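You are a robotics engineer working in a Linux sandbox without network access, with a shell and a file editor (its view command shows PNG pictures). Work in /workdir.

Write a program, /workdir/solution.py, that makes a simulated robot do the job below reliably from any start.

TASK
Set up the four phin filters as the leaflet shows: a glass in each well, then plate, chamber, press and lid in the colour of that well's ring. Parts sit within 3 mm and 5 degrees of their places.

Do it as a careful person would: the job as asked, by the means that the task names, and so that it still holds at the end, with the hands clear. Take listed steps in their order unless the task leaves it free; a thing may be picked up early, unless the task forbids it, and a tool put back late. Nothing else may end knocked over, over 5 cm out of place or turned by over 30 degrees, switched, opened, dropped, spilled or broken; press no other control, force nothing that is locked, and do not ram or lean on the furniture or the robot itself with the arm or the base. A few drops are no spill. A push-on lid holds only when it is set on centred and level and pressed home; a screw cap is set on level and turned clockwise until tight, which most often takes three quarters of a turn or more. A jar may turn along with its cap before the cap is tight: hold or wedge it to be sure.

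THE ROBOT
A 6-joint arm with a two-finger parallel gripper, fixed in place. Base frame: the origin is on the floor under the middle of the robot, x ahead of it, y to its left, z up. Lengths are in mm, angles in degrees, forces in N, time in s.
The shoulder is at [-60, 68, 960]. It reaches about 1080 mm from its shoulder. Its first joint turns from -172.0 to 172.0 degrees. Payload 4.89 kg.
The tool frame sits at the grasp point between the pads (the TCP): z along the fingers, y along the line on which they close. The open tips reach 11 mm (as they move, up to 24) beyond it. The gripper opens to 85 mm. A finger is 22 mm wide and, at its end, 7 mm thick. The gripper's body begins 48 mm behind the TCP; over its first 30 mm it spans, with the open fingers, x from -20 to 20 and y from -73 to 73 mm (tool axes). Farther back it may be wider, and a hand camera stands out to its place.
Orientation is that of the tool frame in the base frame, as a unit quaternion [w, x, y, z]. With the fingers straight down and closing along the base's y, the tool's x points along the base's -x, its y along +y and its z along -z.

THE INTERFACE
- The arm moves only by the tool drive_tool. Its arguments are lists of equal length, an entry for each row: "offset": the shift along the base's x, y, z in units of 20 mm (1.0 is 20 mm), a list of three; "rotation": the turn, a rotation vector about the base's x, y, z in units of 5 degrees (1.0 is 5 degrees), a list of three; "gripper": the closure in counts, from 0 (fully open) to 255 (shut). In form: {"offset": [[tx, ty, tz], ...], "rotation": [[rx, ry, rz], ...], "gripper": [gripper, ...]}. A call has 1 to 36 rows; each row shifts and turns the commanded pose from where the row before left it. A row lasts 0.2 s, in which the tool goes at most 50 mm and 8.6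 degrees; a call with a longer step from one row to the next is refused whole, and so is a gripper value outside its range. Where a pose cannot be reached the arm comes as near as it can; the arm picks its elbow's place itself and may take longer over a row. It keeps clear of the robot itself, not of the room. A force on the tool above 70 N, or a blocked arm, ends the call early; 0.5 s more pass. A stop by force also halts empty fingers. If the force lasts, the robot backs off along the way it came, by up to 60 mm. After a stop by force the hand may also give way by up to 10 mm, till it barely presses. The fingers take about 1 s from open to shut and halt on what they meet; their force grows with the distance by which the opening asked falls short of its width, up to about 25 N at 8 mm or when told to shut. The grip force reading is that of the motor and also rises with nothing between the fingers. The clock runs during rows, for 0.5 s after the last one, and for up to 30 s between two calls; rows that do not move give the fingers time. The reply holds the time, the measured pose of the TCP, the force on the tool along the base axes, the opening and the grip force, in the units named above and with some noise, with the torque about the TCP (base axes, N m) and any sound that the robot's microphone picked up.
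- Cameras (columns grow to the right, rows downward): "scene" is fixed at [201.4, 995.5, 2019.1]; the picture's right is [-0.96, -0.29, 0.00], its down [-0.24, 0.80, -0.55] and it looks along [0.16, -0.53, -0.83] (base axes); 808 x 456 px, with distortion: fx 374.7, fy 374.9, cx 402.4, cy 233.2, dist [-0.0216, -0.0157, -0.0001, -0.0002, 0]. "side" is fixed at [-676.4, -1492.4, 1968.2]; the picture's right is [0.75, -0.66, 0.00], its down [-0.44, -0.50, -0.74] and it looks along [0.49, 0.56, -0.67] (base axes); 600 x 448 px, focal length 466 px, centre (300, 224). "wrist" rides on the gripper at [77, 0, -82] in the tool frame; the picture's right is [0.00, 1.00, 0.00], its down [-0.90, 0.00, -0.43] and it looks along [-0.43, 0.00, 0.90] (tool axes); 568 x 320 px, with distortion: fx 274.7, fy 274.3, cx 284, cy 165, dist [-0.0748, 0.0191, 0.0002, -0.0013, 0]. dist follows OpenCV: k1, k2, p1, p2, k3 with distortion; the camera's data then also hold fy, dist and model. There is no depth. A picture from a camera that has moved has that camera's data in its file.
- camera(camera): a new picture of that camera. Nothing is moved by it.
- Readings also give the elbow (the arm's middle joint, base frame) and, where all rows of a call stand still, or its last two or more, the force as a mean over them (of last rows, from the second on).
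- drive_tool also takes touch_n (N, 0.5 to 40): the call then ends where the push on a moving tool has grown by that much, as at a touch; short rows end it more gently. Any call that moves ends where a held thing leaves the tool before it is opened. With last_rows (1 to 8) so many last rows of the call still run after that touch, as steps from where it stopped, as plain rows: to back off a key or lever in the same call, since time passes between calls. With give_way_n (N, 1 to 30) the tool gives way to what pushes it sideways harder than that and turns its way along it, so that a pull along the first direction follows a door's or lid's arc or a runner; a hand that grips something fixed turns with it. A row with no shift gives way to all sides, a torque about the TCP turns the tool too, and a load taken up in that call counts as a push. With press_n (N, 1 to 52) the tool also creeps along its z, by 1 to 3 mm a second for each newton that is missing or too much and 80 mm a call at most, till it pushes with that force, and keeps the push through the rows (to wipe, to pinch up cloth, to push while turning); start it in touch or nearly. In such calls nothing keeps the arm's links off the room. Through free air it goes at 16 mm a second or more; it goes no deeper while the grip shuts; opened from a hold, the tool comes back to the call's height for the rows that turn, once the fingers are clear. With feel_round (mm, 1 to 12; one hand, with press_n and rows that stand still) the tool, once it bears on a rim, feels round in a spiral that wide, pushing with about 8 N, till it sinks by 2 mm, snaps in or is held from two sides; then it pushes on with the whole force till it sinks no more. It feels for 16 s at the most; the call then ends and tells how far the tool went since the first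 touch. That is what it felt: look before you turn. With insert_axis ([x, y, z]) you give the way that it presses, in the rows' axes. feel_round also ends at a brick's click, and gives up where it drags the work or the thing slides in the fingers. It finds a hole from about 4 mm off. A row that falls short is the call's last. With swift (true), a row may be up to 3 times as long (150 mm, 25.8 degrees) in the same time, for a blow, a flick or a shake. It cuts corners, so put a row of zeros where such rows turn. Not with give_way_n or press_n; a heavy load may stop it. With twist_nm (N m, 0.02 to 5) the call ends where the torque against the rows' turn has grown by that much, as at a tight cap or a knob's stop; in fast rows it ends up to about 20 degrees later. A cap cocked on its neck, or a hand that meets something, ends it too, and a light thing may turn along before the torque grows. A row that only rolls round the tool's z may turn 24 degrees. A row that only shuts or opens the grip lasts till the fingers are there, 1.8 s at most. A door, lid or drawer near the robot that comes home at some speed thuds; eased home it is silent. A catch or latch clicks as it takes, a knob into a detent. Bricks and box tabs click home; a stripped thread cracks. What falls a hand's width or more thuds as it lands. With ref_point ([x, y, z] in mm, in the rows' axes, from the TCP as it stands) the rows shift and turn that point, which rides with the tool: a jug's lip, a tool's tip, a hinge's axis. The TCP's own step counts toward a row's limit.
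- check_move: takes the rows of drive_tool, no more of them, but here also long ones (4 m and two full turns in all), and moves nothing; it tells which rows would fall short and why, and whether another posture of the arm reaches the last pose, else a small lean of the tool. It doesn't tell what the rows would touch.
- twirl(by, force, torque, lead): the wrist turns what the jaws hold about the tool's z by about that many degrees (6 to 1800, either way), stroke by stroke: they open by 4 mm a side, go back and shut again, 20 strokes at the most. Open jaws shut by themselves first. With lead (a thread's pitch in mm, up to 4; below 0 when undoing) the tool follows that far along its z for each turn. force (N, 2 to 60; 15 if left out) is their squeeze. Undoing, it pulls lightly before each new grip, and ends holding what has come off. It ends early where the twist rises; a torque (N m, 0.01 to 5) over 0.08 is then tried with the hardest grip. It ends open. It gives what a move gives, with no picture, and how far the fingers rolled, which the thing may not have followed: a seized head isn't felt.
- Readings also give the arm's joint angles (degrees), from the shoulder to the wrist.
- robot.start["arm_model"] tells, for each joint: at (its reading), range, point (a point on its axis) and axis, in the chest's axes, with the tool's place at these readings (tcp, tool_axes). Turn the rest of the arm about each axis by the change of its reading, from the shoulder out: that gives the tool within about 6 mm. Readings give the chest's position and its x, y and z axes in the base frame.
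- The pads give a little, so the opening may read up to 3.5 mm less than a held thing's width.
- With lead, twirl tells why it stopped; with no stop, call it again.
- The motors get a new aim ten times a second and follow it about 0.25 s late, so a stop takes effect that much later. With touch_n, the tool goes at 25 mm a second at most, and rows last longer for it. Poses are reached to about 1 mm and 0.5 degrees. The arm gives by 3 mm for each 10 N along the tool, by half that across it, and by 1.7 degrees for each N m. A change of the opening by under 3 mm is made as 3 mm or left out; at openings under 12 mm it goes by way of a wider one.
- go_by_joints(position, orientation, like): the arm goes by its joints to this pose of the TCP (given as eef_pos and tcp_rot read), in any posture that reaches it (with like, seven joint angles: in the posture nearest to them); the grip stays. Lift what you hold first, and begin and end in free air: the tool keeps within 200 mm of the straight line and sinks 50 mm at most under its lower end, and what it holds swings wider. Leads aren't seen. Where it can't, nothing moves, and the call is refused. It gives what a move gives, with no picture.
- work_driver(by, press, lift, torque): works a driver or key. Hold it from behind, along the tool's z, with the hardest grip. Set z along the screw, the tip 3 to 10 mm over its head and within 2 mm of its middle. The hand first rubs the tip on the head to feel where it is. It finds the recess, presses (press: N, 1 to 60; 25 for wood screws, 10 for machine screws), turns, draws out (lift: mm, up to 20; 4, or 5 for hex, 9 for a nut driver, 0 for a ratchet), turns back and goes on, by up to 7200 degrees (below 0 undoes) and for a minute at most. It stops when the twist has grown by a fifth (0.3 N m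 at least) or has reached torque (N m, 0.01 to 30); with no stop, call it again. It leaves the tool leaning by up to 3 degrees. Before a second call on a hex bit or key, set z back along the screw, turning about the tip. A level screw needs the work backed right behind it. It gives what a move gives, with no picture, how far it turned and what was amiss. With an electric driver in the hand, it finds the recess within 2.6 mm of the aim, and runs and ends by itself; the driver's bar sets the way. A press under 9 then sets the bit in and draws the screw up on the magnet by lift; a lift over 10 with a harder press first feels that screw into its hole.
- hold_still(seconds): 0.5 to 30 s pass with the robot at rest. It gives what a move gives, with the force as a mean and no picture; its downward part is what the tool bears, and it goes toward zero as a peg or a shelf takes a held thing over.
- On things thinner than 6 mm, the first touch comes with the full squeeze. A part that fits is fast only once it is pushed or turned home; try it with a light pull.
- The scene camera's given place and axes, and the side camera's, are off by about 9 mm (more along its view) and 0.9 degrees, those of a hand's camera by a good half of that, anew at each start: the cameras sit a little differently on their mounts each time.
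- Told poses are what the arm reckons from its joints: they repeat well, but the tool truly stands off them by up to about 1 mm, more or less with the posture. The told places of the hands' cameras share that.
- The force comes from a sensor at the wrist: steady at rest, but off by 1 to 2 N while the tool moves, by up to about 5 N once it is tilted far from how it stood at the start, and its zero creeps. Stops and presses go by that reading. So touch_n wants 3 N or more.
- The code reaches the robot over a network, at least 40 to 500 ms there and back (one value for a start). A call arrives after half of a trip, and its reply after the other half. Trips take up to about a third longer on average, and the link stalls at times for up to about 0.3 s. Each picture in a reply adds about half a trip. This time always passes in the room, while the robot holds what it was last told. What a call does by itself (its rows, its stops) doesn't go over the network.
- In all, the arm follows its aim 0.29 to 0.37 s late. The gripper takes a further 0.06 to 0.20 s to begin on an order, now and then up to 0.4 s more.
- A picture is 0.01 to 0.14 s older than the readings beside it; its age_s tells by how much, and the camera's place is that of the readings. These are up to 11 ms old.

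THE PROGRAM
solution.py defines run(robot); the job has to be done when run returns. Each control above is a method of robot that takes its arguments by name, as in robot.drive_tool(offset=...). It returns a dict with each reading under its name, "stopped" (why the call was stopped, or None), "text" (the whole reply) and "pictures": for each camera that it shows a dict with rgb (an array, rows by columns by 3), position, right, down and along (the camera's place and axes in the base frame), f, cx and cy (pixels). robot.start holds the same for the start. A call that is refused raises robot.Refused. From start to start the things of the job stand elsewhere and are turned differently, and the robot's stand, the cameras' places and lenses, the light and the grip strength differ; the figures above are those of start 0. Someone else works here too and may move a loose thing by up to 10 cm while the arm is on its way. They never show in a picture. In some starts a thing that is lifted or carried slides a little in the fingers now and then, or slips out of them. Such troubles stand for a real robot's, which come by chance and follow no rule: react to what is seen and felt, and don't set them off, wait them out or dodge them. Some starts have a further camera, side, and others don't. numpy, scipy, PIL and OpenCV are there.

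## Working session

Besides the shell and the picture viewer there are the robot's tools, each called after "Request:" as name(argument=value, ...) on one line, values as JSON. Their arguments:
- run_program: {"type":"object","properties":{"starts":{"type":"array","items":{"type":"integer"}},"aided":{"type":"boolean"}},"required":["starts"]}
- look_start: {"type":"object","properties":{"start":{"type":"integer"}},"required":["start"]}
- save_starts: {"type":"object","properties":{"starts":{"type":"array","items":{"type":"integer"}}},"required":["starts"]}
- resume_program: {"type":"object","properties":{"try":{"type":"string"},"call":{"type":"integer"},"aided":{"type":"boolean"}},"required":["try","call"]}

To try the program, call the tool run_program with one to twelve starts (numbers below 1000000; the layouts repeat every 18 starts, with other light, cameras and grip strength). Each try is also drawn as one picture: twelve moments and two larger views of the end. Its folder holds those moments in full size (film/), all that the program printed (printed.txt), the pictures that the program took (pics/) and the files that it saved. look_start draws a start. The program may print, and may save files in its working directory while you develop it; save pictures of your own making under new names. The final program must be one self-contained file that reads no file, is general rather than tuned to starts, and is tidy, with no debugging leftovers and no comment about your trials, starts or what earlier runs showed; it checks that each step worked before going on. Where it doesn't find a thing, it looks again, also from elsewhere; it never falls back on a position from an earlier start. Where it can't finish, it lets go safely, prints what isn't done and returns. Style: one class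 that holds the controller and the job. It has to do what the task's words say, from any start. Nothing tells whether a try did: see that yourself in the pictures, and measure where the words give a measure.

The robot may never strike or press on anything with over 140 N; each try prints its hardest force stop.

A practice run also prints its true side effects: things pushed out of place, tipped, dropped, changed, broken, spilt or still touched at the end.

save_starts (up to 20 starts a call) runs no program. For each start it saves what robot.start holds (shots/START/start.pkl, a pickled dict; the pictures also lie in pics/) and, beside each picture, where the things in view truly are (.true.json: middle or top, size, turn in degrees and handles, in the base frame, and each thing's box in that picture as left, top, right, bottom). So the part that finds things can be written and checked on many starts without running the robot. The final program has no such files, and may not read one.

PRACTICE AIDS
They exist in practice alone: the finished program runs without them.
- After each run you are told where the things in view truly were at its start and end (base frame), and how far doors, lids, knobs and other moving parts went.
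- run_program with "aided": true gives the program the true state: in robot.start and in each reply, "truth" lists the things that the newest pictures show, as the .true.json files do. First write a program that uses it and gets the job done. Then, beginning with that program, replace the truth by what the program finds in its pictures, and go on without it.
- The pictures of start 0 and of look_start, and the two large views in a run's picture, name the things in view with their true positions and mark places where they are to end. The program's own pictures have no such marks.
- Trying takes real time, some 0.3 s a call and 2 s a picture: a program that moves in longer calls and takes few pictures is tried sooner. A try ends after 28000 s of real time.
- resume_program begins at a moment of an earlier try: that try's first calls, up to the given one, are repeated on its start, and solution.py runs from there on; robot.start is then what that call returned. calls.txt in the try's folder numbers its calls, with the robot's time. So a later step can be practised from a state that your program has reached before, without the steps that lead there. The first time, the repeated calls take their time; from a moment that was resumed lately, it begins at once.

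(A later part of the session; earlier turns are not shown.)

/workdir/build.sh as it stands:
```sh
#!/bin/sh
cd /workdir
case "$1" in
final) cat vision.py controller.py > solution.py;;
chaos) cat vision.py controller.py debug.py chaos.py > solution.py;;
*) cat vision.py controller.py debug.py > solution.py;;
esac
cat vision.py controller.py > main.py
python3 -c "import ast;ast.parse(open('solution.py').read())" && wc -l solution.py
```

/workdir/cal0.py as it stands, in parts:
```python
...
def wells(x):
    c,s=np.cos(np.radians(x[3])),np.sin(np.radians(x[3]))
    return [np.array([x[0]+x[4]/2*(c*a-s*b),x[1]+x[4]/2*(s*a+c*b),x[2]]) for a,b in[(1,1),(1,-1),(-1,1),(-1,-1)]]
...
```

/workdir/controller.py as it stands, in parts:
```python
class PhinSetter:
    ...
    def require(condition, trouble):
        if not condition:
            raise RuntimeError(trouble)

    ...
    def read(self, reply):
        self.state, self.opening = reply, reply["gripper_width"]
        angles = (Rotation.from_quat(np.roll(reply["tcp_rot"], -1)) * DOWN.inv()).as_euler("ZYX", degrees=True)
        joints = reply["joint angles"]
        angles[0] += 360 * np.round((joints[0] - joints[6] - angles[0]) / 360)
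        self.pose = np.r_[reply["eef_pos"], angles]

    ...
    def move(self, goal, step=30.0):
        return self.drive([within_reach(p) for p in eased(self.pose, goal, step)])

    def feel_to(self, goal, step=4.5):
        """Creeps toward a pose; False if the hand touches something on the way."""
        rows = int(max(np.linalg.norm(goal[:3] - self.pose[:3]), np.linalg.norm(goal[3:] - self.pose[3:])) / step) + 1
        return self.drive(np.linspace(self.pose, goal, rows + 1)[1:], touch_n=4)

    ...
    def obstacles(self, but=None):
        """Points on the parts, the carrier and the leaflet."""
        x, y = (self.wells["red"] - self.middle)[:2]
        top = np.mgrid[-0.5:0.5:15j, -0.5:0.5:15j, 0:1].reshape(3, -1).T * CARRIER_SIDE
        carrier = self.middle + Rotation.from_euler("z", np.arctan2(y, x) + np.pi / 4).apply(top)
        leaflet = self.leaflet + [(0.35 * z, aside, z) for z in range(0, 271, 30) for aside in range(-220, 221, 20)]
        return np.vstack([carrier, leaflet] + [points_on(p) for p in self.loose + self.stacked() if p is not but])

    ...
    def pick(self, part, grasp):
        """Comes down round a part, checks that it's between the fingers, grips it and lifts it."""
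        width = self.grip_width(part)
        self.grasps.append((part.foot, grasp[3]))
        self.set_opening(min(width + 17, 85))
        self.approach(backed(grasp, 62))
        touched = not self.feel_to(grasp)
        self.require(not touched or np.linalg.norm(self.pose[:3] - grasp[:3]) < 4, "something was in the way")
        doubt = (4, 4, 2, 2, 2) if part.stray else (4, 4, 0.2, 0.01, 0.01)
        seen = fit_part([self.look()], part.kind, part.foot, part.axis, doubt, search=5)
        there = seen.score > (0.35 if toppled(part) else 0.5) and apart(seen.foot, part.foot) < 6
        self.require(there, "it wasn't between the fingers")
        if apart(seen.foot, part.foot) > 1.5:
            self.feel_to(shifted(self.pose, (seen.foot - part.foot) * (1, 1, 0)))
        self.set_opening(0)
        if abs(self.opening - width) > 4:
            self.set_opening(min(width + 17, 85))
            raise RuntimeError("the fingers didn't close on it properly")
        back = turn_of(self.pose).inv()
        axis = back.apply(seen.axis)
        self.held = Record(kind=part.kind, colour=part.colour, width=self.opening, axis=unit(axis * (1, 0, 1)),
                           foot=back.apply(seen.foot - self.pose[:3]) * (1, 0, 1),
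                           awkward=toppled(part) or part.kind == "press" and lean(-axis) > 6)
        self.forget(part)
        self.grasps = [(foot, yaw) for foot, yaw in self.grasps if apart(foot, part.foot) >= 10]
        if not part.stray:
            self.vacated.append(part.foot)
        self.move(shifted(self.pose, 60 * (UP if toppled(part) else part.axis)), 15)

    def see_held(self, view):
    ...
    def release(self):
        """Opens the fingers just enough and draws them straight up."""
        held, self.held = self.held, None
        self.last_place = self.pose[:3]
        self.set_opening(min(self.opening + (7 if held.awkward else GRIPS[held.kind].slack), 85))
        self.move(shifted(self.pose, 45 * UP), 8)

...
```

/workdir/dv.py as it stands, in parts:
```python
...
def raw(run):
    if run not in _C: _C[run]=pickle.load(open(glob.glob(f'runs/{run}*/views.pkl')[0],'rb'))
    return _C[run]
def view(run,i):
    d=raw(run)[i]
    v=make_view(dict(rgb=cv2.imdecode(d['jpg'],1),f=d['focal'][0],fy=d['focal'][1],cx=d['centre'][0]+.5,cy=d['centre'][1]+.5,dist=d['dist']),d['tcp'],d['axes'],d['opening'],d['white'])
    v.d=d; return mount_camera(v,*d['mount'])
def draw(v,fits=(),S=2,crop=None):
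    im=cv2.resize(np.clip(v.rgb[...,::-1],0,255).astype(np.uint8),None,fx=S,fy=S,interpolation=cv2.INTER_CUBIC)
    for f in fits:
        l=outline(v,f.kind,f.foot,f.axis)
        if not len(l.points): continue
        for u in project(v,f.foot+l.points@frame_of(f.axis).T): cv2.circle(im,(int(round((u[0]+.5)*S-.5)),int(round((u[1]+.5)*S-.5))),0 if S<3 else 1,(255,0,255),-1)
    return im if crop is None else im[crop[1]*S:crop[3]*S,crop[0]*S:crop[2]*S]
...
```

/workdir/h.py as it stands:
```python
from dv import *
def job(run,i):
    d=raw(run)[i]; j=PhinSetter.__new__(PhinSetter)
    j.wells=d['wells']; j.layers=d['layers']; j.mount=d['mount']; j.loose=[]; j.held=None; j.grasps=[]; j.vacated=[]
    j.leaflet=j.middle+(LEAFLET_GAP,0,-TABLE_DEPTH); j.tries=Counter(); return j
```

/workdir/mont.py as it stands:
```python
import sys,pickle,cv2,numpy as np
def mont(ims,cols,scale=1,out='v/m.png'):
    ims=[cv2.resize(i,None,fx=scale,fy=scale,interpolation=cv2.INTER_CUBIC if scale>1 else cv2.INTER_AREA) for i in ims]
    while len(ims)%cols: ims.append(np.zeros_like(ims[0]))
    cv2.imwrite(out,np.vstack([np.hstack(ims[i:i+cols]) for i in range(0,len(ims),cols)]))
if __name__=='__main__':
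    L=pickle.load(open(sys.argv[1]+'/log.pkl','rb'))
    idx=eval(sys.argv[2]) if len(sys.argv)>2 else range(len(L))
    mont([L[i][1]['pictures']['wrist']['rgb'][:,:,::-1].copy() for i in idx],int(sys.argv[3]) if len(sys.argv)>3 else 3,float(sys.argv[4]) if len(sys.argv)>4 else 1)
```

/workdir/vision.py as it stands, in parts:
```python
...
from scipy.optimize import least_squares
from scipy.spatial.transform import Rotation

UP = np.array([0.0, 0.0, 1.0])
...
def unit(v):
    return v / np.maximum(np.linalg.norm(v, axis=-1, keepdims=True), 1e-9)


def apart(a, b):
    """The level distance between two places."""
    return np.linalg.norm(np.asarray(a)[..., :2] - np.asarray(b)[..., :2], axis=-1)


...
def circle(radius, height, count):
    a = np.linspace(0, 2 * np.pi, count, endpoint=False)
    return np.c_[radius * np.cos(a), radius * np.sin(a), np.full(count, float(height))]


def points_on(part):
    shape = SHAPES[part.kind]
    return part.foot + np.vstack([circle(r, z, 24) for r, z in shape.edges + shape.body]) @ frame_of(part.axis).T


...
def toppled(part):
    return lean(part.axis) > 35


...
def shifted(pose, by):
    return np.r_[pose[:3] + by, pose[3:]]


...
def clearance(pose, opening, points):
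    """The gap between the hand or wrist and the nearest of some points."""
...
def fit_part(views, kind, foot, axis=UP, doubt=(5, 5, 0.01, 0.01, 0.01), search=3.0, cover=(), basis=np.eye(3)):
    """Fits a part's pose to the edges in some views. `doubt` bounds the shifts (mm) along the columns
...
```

```bash
cd /workdir && grep -n "DROP\|STOP\|SOUND\|TROUBLE\|RESEAT" runs/015_start40/log.txt | head -24 | cut -c1-170; python3 - <<'EOF'
from dv import *
R=raw('015_start40'); last={}
for i,d in enumerate(R):
    for t in d['truth'] or []:
        if 'red' in t['name'] or 'blue' in t['name'] and ('chamber' in t['name'] or 'plate' in t['name']):
            k=t['name']; c=np.array(t['centre'])
            if k in last and np.linalg.norm(c-last[k][0])>4 and not d['held'] and i<260: print(i,d['t'],k,last[k],c,t['tilt'])
            last[k]=(c,i)
EOF
```

```text
16: 125.6 p19 RESEAT blue glass
44: 277.8 p36 DROP None glass [644.4 131.4 894.3   9.6  -0.2   0.1]
45: 277.8 p36 TROUBLE travel ('blue',) RuntimeError('dropped')
142: 780.5 p99 TROUBLE pick ('gold',) RuntimeError("it wasn't between the fingers")
167: 925.6 p117 SOUND heard: thud
168: 928.0 p117 DROP blue press [559.8 521.8 991.7  46.1  -0.3   0. ]
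169: 928.0 p117 TROUBLE travel ('blue',) RuntimeError('dropped')
198:1112.2 p139 TROUBLE place ('blue',) RuntimeError("what it goes on wasn't seen in its place")
224:1300.2 p159 TROUBLE pick ('blue',) RuntimeError("it wasn't between the fingers")
248:1427.7 p178 TROUBLE place ('blue',) RuntimeError("what it goes on wasn't seen in its place")
387:2400.9 p291 TROUBLE search ('red',) RuntimeError("it wasn't found")
503:3201.0 p387 TROUBLE search ('red', 1) RuntimeError("it wasn't found")
509:3233.9 p391 TROUBLE search ('red', 1) RuntimeError("it wasn't found")
512:3233.9 p391 TROUBLE search ('red',) RuntimeError("it wasn't found")
518:3254.3 p395 TROUBLE search ('red', 1) RuntimeError("it wasn't found")
524:3274.6 p399 TROUBLE search ('red', 1) RuntimeError("it wasn't found")
527:3274.6 p399 TROUBLE search ('red',) RuntimeError("it wasn't found")
533:3295.0 p403 TROUBLE search ('red', 1) RuntimeError("it wasn't found")
539:3315.3 p407 TROUBLE search ('red', 1) RuntimeError("it wasn't found")
542:3315.3 p407 TROUBLE search ('red',) RuntimeError("it wasn't found")
548:3335.6 p411 TROUBLE search ('red', 1) RuntimeError("it wasn't found")
554:3355.9 p415 TROUBLE search ('red', 1) RuntimeError("it wasn't found")
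567:3414.3 p422 TROUBLE pick ('blue',) RuntimeError("it wasn't between the fingers")
660:3966.6 p500 TROUBLE search ('red',) RuntimeError("it wasn't found")
67 513.7 blue phin plate (array([527., 478., 840.]), 66) [529. 479. 819.] 0
72 555.0 red phin plate (array([633., 484., 841.]), 71) [633. 484. 819.] 0
77 595.5 red phin chamber (array([632., 484., 870.]), 76) [632. 484. 846.] 0
92 720.9 blue phin chamber (array([529., 479., 870.]), 91) [529. 479. 846.] 0
97 766.3 red phin press (array([632., 485., 908.]), 96) [633. 484. 843.] 0
132 1047.7 red phin plate (array([633., 484., 819.]), 131) [629. 452. 820.] 28
132 1047.7 red phin chamber (array([632., 484., 846.]), 131) [628. 439. 843.] 28
132 1047.7 red phin press (array([633., 484., 843.]), 131) [628. 439. 840.] 28
132 1047.7 blue phin plate (array([529., 479., 819.]), 131) [535. 446. 820.] 28
132 1047.7 blue phin chamber (array([529., 479., 846.]), 131) [539. 433. 844.] 28
158 1288.4 blue phin plate (array([535., 446., 820.]), 157) [530. 458. 822.] 19
158 1288.4 blue phin chamber (array([539., 433., 844.]), 157) [520. 230. 761.] 180
179 1450.6 blue phin plate (array([565., 513., 919.]), 178) [651. 646. 743.] 0
```

```bash
cd /workdir && sed -n 166,192p runs/015_start40/log.txt | cut -c1-200; python3 dv.py 015_start40 "[122,126,130,131,132,133]" 3 0.75
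```

```text
 922.0 p117 at bl-pr(434,713)0.81 [-2.3  0.  -0. ] d [-0.2  0.3  0.1] sc 0.77 w 12.8 gap 58
 925.6 p117 SOUND heard: thud
 928.0 p117 DROP blue press [559.8 521.8 991.7  46.1  -0.3   0. ]
 928.0 p117 TROUBLE travel ('blue',) RuntimeError('dropped')
 928.0 p117 loose bl-li(448,185)0.98 go-li(445,86)0.95 gr-li(426,615)0.95 re-li(442,812)0.92 go-pr(628,723)0.72
 928.0 p117 == install ('blue',) False [4, 3, 4, 3]
 937.5 p119 layer blue press NO d [ 3.5  0.1 -0. ] lean 0.2 sc 0.41 sh 1.00 
 941.3 p120 layer blue press NO d [-0.   0.6  0. ] lean 0.1 sc 0.36 sh 1.00 
 947.2 p121 layer blue press NO d [-0.6  1.4 -0. ] lean 0.3 sc 0.35 sh 1.00 
 957.2 p122 scan 0.5s 5 gr-li(425,615)0.95
 961.9 p123 scan 0.6s 5 go-pr(629,722)0.74
 966.8 p124 scan 0.6s 5 gr-li(425,616)0.95
 971.8 p125 scan 0.5s 5 
   strays bl-pr(518,551,736,t17)0.61 bl-pr(508,452,757,t98)0.20 bl-pr(522,481,876,t126)0.20 bl-pr(526,476,780,t67)0.20 bl-pr(534,464,778,t117)0.19
 983.0 p126 layer red press ok d [ 0.5 -0.5 -0. ] lean 0.4 sc 0.51 sh 1.00 true [ 0.4  0.3 -0.6]
 985.8 p127 layer gold chamber ok d [-0.3 -0.1  0.7] lean 0.1 sc 0.77 sh 1.00 true [-0.6 -0.1 -1.3]
 988.7 p128 layer green press ok d [-0.   0.3 -0.1] lean 0.2 sc 0.71 sh 1.00 
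 991.5 p129 layer blue chamber ok d [0.8 0.3 0.1] lean 0.1 sc 0.78 sh 1.00 true [ 0.1  0.2 -0.7]
 991.5 p129 == recover ('blue', 3) True [4, 3, 4, 3]
1002.8 p130 scan 0.8s 6 bl-pr(518,551,736,t17)0.81
1019.6 p131 at bl-pr(518,551,736,t17)0.81 [-131.2  -11.6    4. ] d [ 0.1 -0.2 -0.3] sc 0.67 w 12.8 gap 7
1038.6 p131 lower miss 4.0 side [-0.  -1.2] at [500.8 652.3 791.9  55.9 -27.8   0. ] w 12.8
1047.7 p132 scan 0.7s 6 gr-li(425,615)0.95 bl-pr(501,649)0.75
1058.3 p133 scan 0.8s 6 gr-li(425,614)0.95 re-li(441,811)0.92 bl-pr(501,649)0.88 go-pr(628,721)0.87
1063.5 p134 scan 0.9s 6 gr-li(426,615)0.95 re-li(441,812)0.92 bl-pr(500,649)0.88
1068.7 p135 scan 0.9s 6 gr-li(426,615)0.95 bl-pr(501,649)0.88
1074.1 p136 scan 0.8s 6 gr-li(425,615)0.95 bl-pr(501,649)0.88 go-pr(628,722)0.87
```

View /workdir/v/m.png

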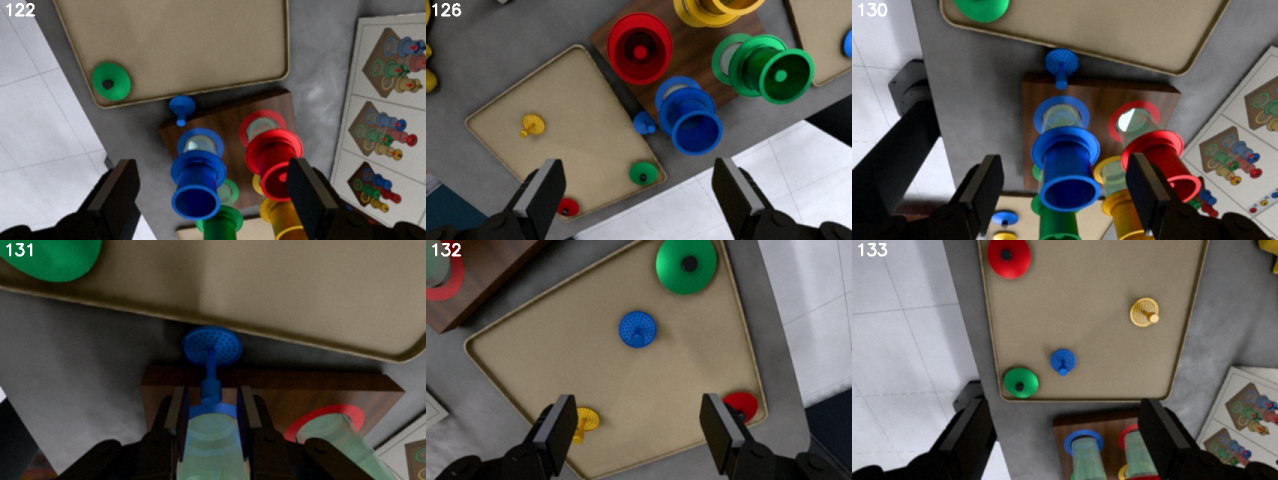

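```bash
cd /workdir && awk '{print}' runs/015_start40/calls.txt | grep -n " 10[0-4][0-9]\.[0-9]" | cut -c1-260 | head -30; python3 - <<'EOF'
from dv import *
R=raw('015_start40')
for i in (130,131,132,138):
    print(i,R[i]['tcp'],[(t['name'],t['centre'],t['tilt']) for t in R[i]['truth'] if 'glass' in t['name'] or 'carrier' in t['name'] or 'gold phin ch' in t['name']])
EOF
python3 dv.py 015_start40 "[138,139,141,142]" 2 0.9
```

```text
488:488 1002.8 s drive_tool
489:489 1002.8 s camera
490:490 1005.2 s drive_tool
491:491 1007.8 s drive_tool
492:492 1011.9 s drive_tool
493:493 1015.6 s drive_tool
494:494 1015.7 s camera
495:495 1017.3 s drive_tool
496:496 1019.6 s drive_tool
497:497 1027.3 s drive_tool
498:498 1032.8 s drive_tool
499:499 1037.4 s drive_tool
500:500 1038.6 s drive_tool
501:501 1039.9 s drive_tool
502:502 1042.2 s drive_tool
503:503 1044.2 s drive_tool
504:504 1047.7 s drive_tool
505:505 1047.8 s camera
130 [508.  552.5 917.4] [('phin carrier', [583.0, 429.0, 743.0], 0), ('phin glass', [638.0, 380.0, 780.0], 0), ('phin glass', [633.0, 484.0, 780.0], 0), ('gold phin chamber', [637.0, 380.0, 846.0], 0), ('phin glass', [528.0, 478.0, 780.0], 0)]
131 [516.6 539.8 793.2] [('phin carrier', [583.0, 429.0, 743.0], 0), ('phin glass', [638.0, 380.0, 780.0], 0), ('phin glass', [633.0, 484.0, 780.0], 0), ('gold phin chamber', [637.0, 380.0, 846.0], 0), ('phin glass', [528.0, 478.0, 780.0], 0)]
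132 [504.6 657.7 876.3] [('phin carrier', [583.0, 429.0, 743.0], 0), ('phin glass', [638.0, 381.0, 780.0], 0), ('phin glass', [629.0, 472.0, 786.0], 28), ('gold phin chamber', [639.0, 379.0, 846.0], 0), ('phin glass', [531.0, 465.0, 786.0], 28)]
138 [499.9 649.5 793.3] [('phin carrier', [583.0, 429.0, 743.0], 0), ('phin glass', [638.0, 381.0, 780.0], 0), ('phin glass', [629.0, 472.0, 786.0], 28), ('gold phin chamber', [639.0, 379.0, 846.0], 0), ('phin glass', [531.0, 465.0, 786.0], 28)]
```

View /workdir/v/m.png

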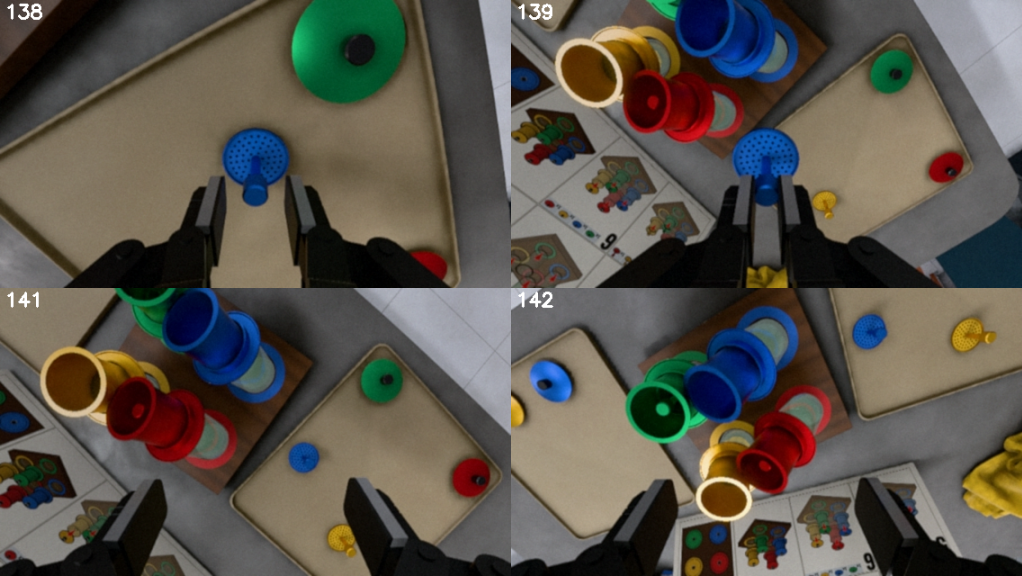

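```bash
cd /workdir && cat > solution.py <<'EOF'
def run(robot):
    r = robot.camera(camera="wrist"); s = robot.camera(camera="scene")
    print(r["eef_pos"], r["joint angles"], [(t["name"], t["centre"], t["tilt"]) for t in s.get("truth", []) if t["tilt"]])
EOF
```

```text
(no output)
```

Request:
resume_program(try="015_start40", call=496, aided=true)

```text
start 40: the program crashed; ended at 1020 s after 2 calls; force stops 0; side effects: phin press blue is still touched; picture: runs/016_start40/film.png
truly, at the start (base frame, mm): phin carrier middle [583.0, 429.0, 743.0], turned -87.0 degrees; phin glass middle [671.0, 227.0, 772.0], turned -91.0 degrees; red phin plate middle [658.0, 745.0, 743.0], turned -95.0 degrees; red phin chamber middle [520.0, 133.0, 761.0], turned -91.0 degrees; red phin press middle [573.0, 601.0, 755.0], turned -95.0 degrees; red phin lid middle [441.0, 810.0, 746.0], turned -95.0 degrees; phin glass middle [668.0, 129.0, 772.0], turned -91.0 degrees; gold phin plate middle [650.0, 646.0, 743.0], turned -95.0 degrees; gold phin chamber middle [596.0, 180.0, 761.0], turned -91.0 degrees; gold phin press middle [581.0, 701.0, 755.0], turned -95.0 degrees; gold phin lid middle [445.0, 86.0, 746.0], turned -91.0 degrees; phin glass middle [666.0, 31.0, 772.0], turned -91.0 degrees; blue phin plate middle [504.0, 657.0, 743.0], turned -95.0 degrees; blue phin chamber middle [518.0, 35.0, 761.0], turned -91.0 degrees; blue phin press middle [433.0, 713.0, 755.0], turned -95.0 degrees; blue phin lid middle [448.0, 184.0, 746.0], turned -91.0 degrees
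truly, at the end (base frame, mm): phin carrier middle [583.0, 421.0, 769.0], turned -87.0 degrees; phin glass middle [639.0, 364.0, 790.0], turned -93.0 degrees; red phin plate middle [634.0, 452.0, 856.0], turned -104.0 degrees; red phin chamber middle [634.0, 445.0, 882.0], turned -70.0 degrees; red phin press middle [634.0, 445.0, 879.0], turned -73.0 degrees; red phin lid middle [441.0, 810.0, 746.0], turned -95.0 degrees; phin glass middle [633.0, 464.0, 819.0], turned -80.0 degrees; gold phin plate middle [639.0, 353.0, 828.0], turned -112.0 degrees; gold phin chamber middle [639.0, 345.0, 854.0], turned -78.0 degrees; gold phin press middle [628.0, 721.0, 755.0], turned -92.0 degrees; gold phin lid middle [445.0, 86.0, 746.0], turned -91.0 degrees; phin glass middle [528.0, 458.0, 819.0], turned -43.0 degrees; blue phin plate middle [530.0, 446.0, 856.0], turned -109.0 degrees; blue phin chamber middle [530.0, 438.0, 882.0], turned -44.0 degrees; blue phin press middle [517.0, 531.0, 814.0], turned -34.0 degrees; blue phin lid middle [448.0, 184.0, 746.0], turned -91.0 degrees
Traceback (most recent call last):
  File "solution.py", line 3, in run
    print(r["eef_pos"], r["joint angles"], [(t["name"], t["centre"], t["tilt"]) for t in s.get("truth", []) if t["tilt"]])
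          ~^^^^^^^^^^^
KeyError: 'eef_pos'
```

```bash
cd /workdir && python3 - <<'EOF'
v=open('vision.py').read(); c=open('controller.py').read()
def rep(s,a,b):
    assert s.count(a)==1,(a,s.count(a)); return s.replace(a,b)
c=rep(c,'''        self.grasps = [(foot, yaw) for foot, yaw in self.grasps if apart(foot, part.foot) >= 10]
        if not part.stray:
            self.vacated.append(part.foot)
        self.move(shifted(self.pose, 60 * (UP if toppled(part) else part.axis)), 15)
''','''        self.lift(part)
        self.grasps = [(foot, yaw) for foot, yaw in self.grasps if apart(foot, part.foot) >= 10]

    def lift(self, part):
        """Lifts a gripped part. A stray is drawn out of its stack, or up and away from its neighbours, by feel."""
        if not part.stray:
            self.vacated.append(part.foot)
            return self.require(self.move(shifted(self.pose, 60 * UP), 15), "it couldn't be lifted")
        start, points = self.pose, self.obstacles()
        if apart(part.foot, list(self.wells.values())).min() < 15 and not toppled(part):
            way = part.axis
        else:
            ways = [UP, *unit(circle(0.3, 1, 8))]
            tree, outline = KDTree(points), points_on(part)
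            way = max(ways, key=lambda w: sum(
                min(tree.query(outline + far * w)[0].min(), clearance(shifted(start, far * w), self.opening, points), 12)
                for far in (8, 20, 40, 60, 80)))
        if not self.feel_to(shifted(start, 80 * way)):
            self.feel_to(start)
            self.release()
            raise RuntimeError("it was caught on something")
''')
v=rep(v,"from scipy.spatial.transform import Rotation\n","from scipy.spatial import KDTree\nfrom scipy.spatial.transform import Rotation\n")
open('vision.py','w').write(v); open('controller.py','w').write(c)
EOF
./build.sh; cat > t23.py <<'EOF'
from h import *
run='015_start40'
j=job(run,131); v=view(run,131); print(j.middle,j.wells)
vs=[view(run,i) for i in (122,123,124,125)]
p=fit_part(vs+[view(run,130)],'press',[518,551,736],unit(np.array([0,-.29,.95])),(5,5,5,10,10)); p.colour='blue'; p.stray=True; print(p.foot,p.axis,p.score)
j.pose=np.r_[v.tcp,-81.4,-11.6,4]; j.opening=12.8
j.feel_to=lambda g:print((g-j.pose)[:3]) or True
j.lift(p)
pts=j.obstacles(); print(KDTree(pts).query(points_on(p))[0].min())
mont([draw(x,[p],S=1) for x in vs+[view(run,130),v]],3,.75)
EOF
python3 t23.py
```

```text
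1321 solution.py
[582.96 429.38 756.32] {'red': array([632.13, 484.22, 756.32]), 'gold': array([637.81, 380.2 , 756.32]), 'green': array([533.78, 374.58, 756.32]), 'blue': array([528.12, 478.51, 756.32])}
[517.87 550.9  736.31] [-0.02 -0.29  0.96] 0.6113079239097217
[ 0.   22.99 76.63]
8.610833069115921
```

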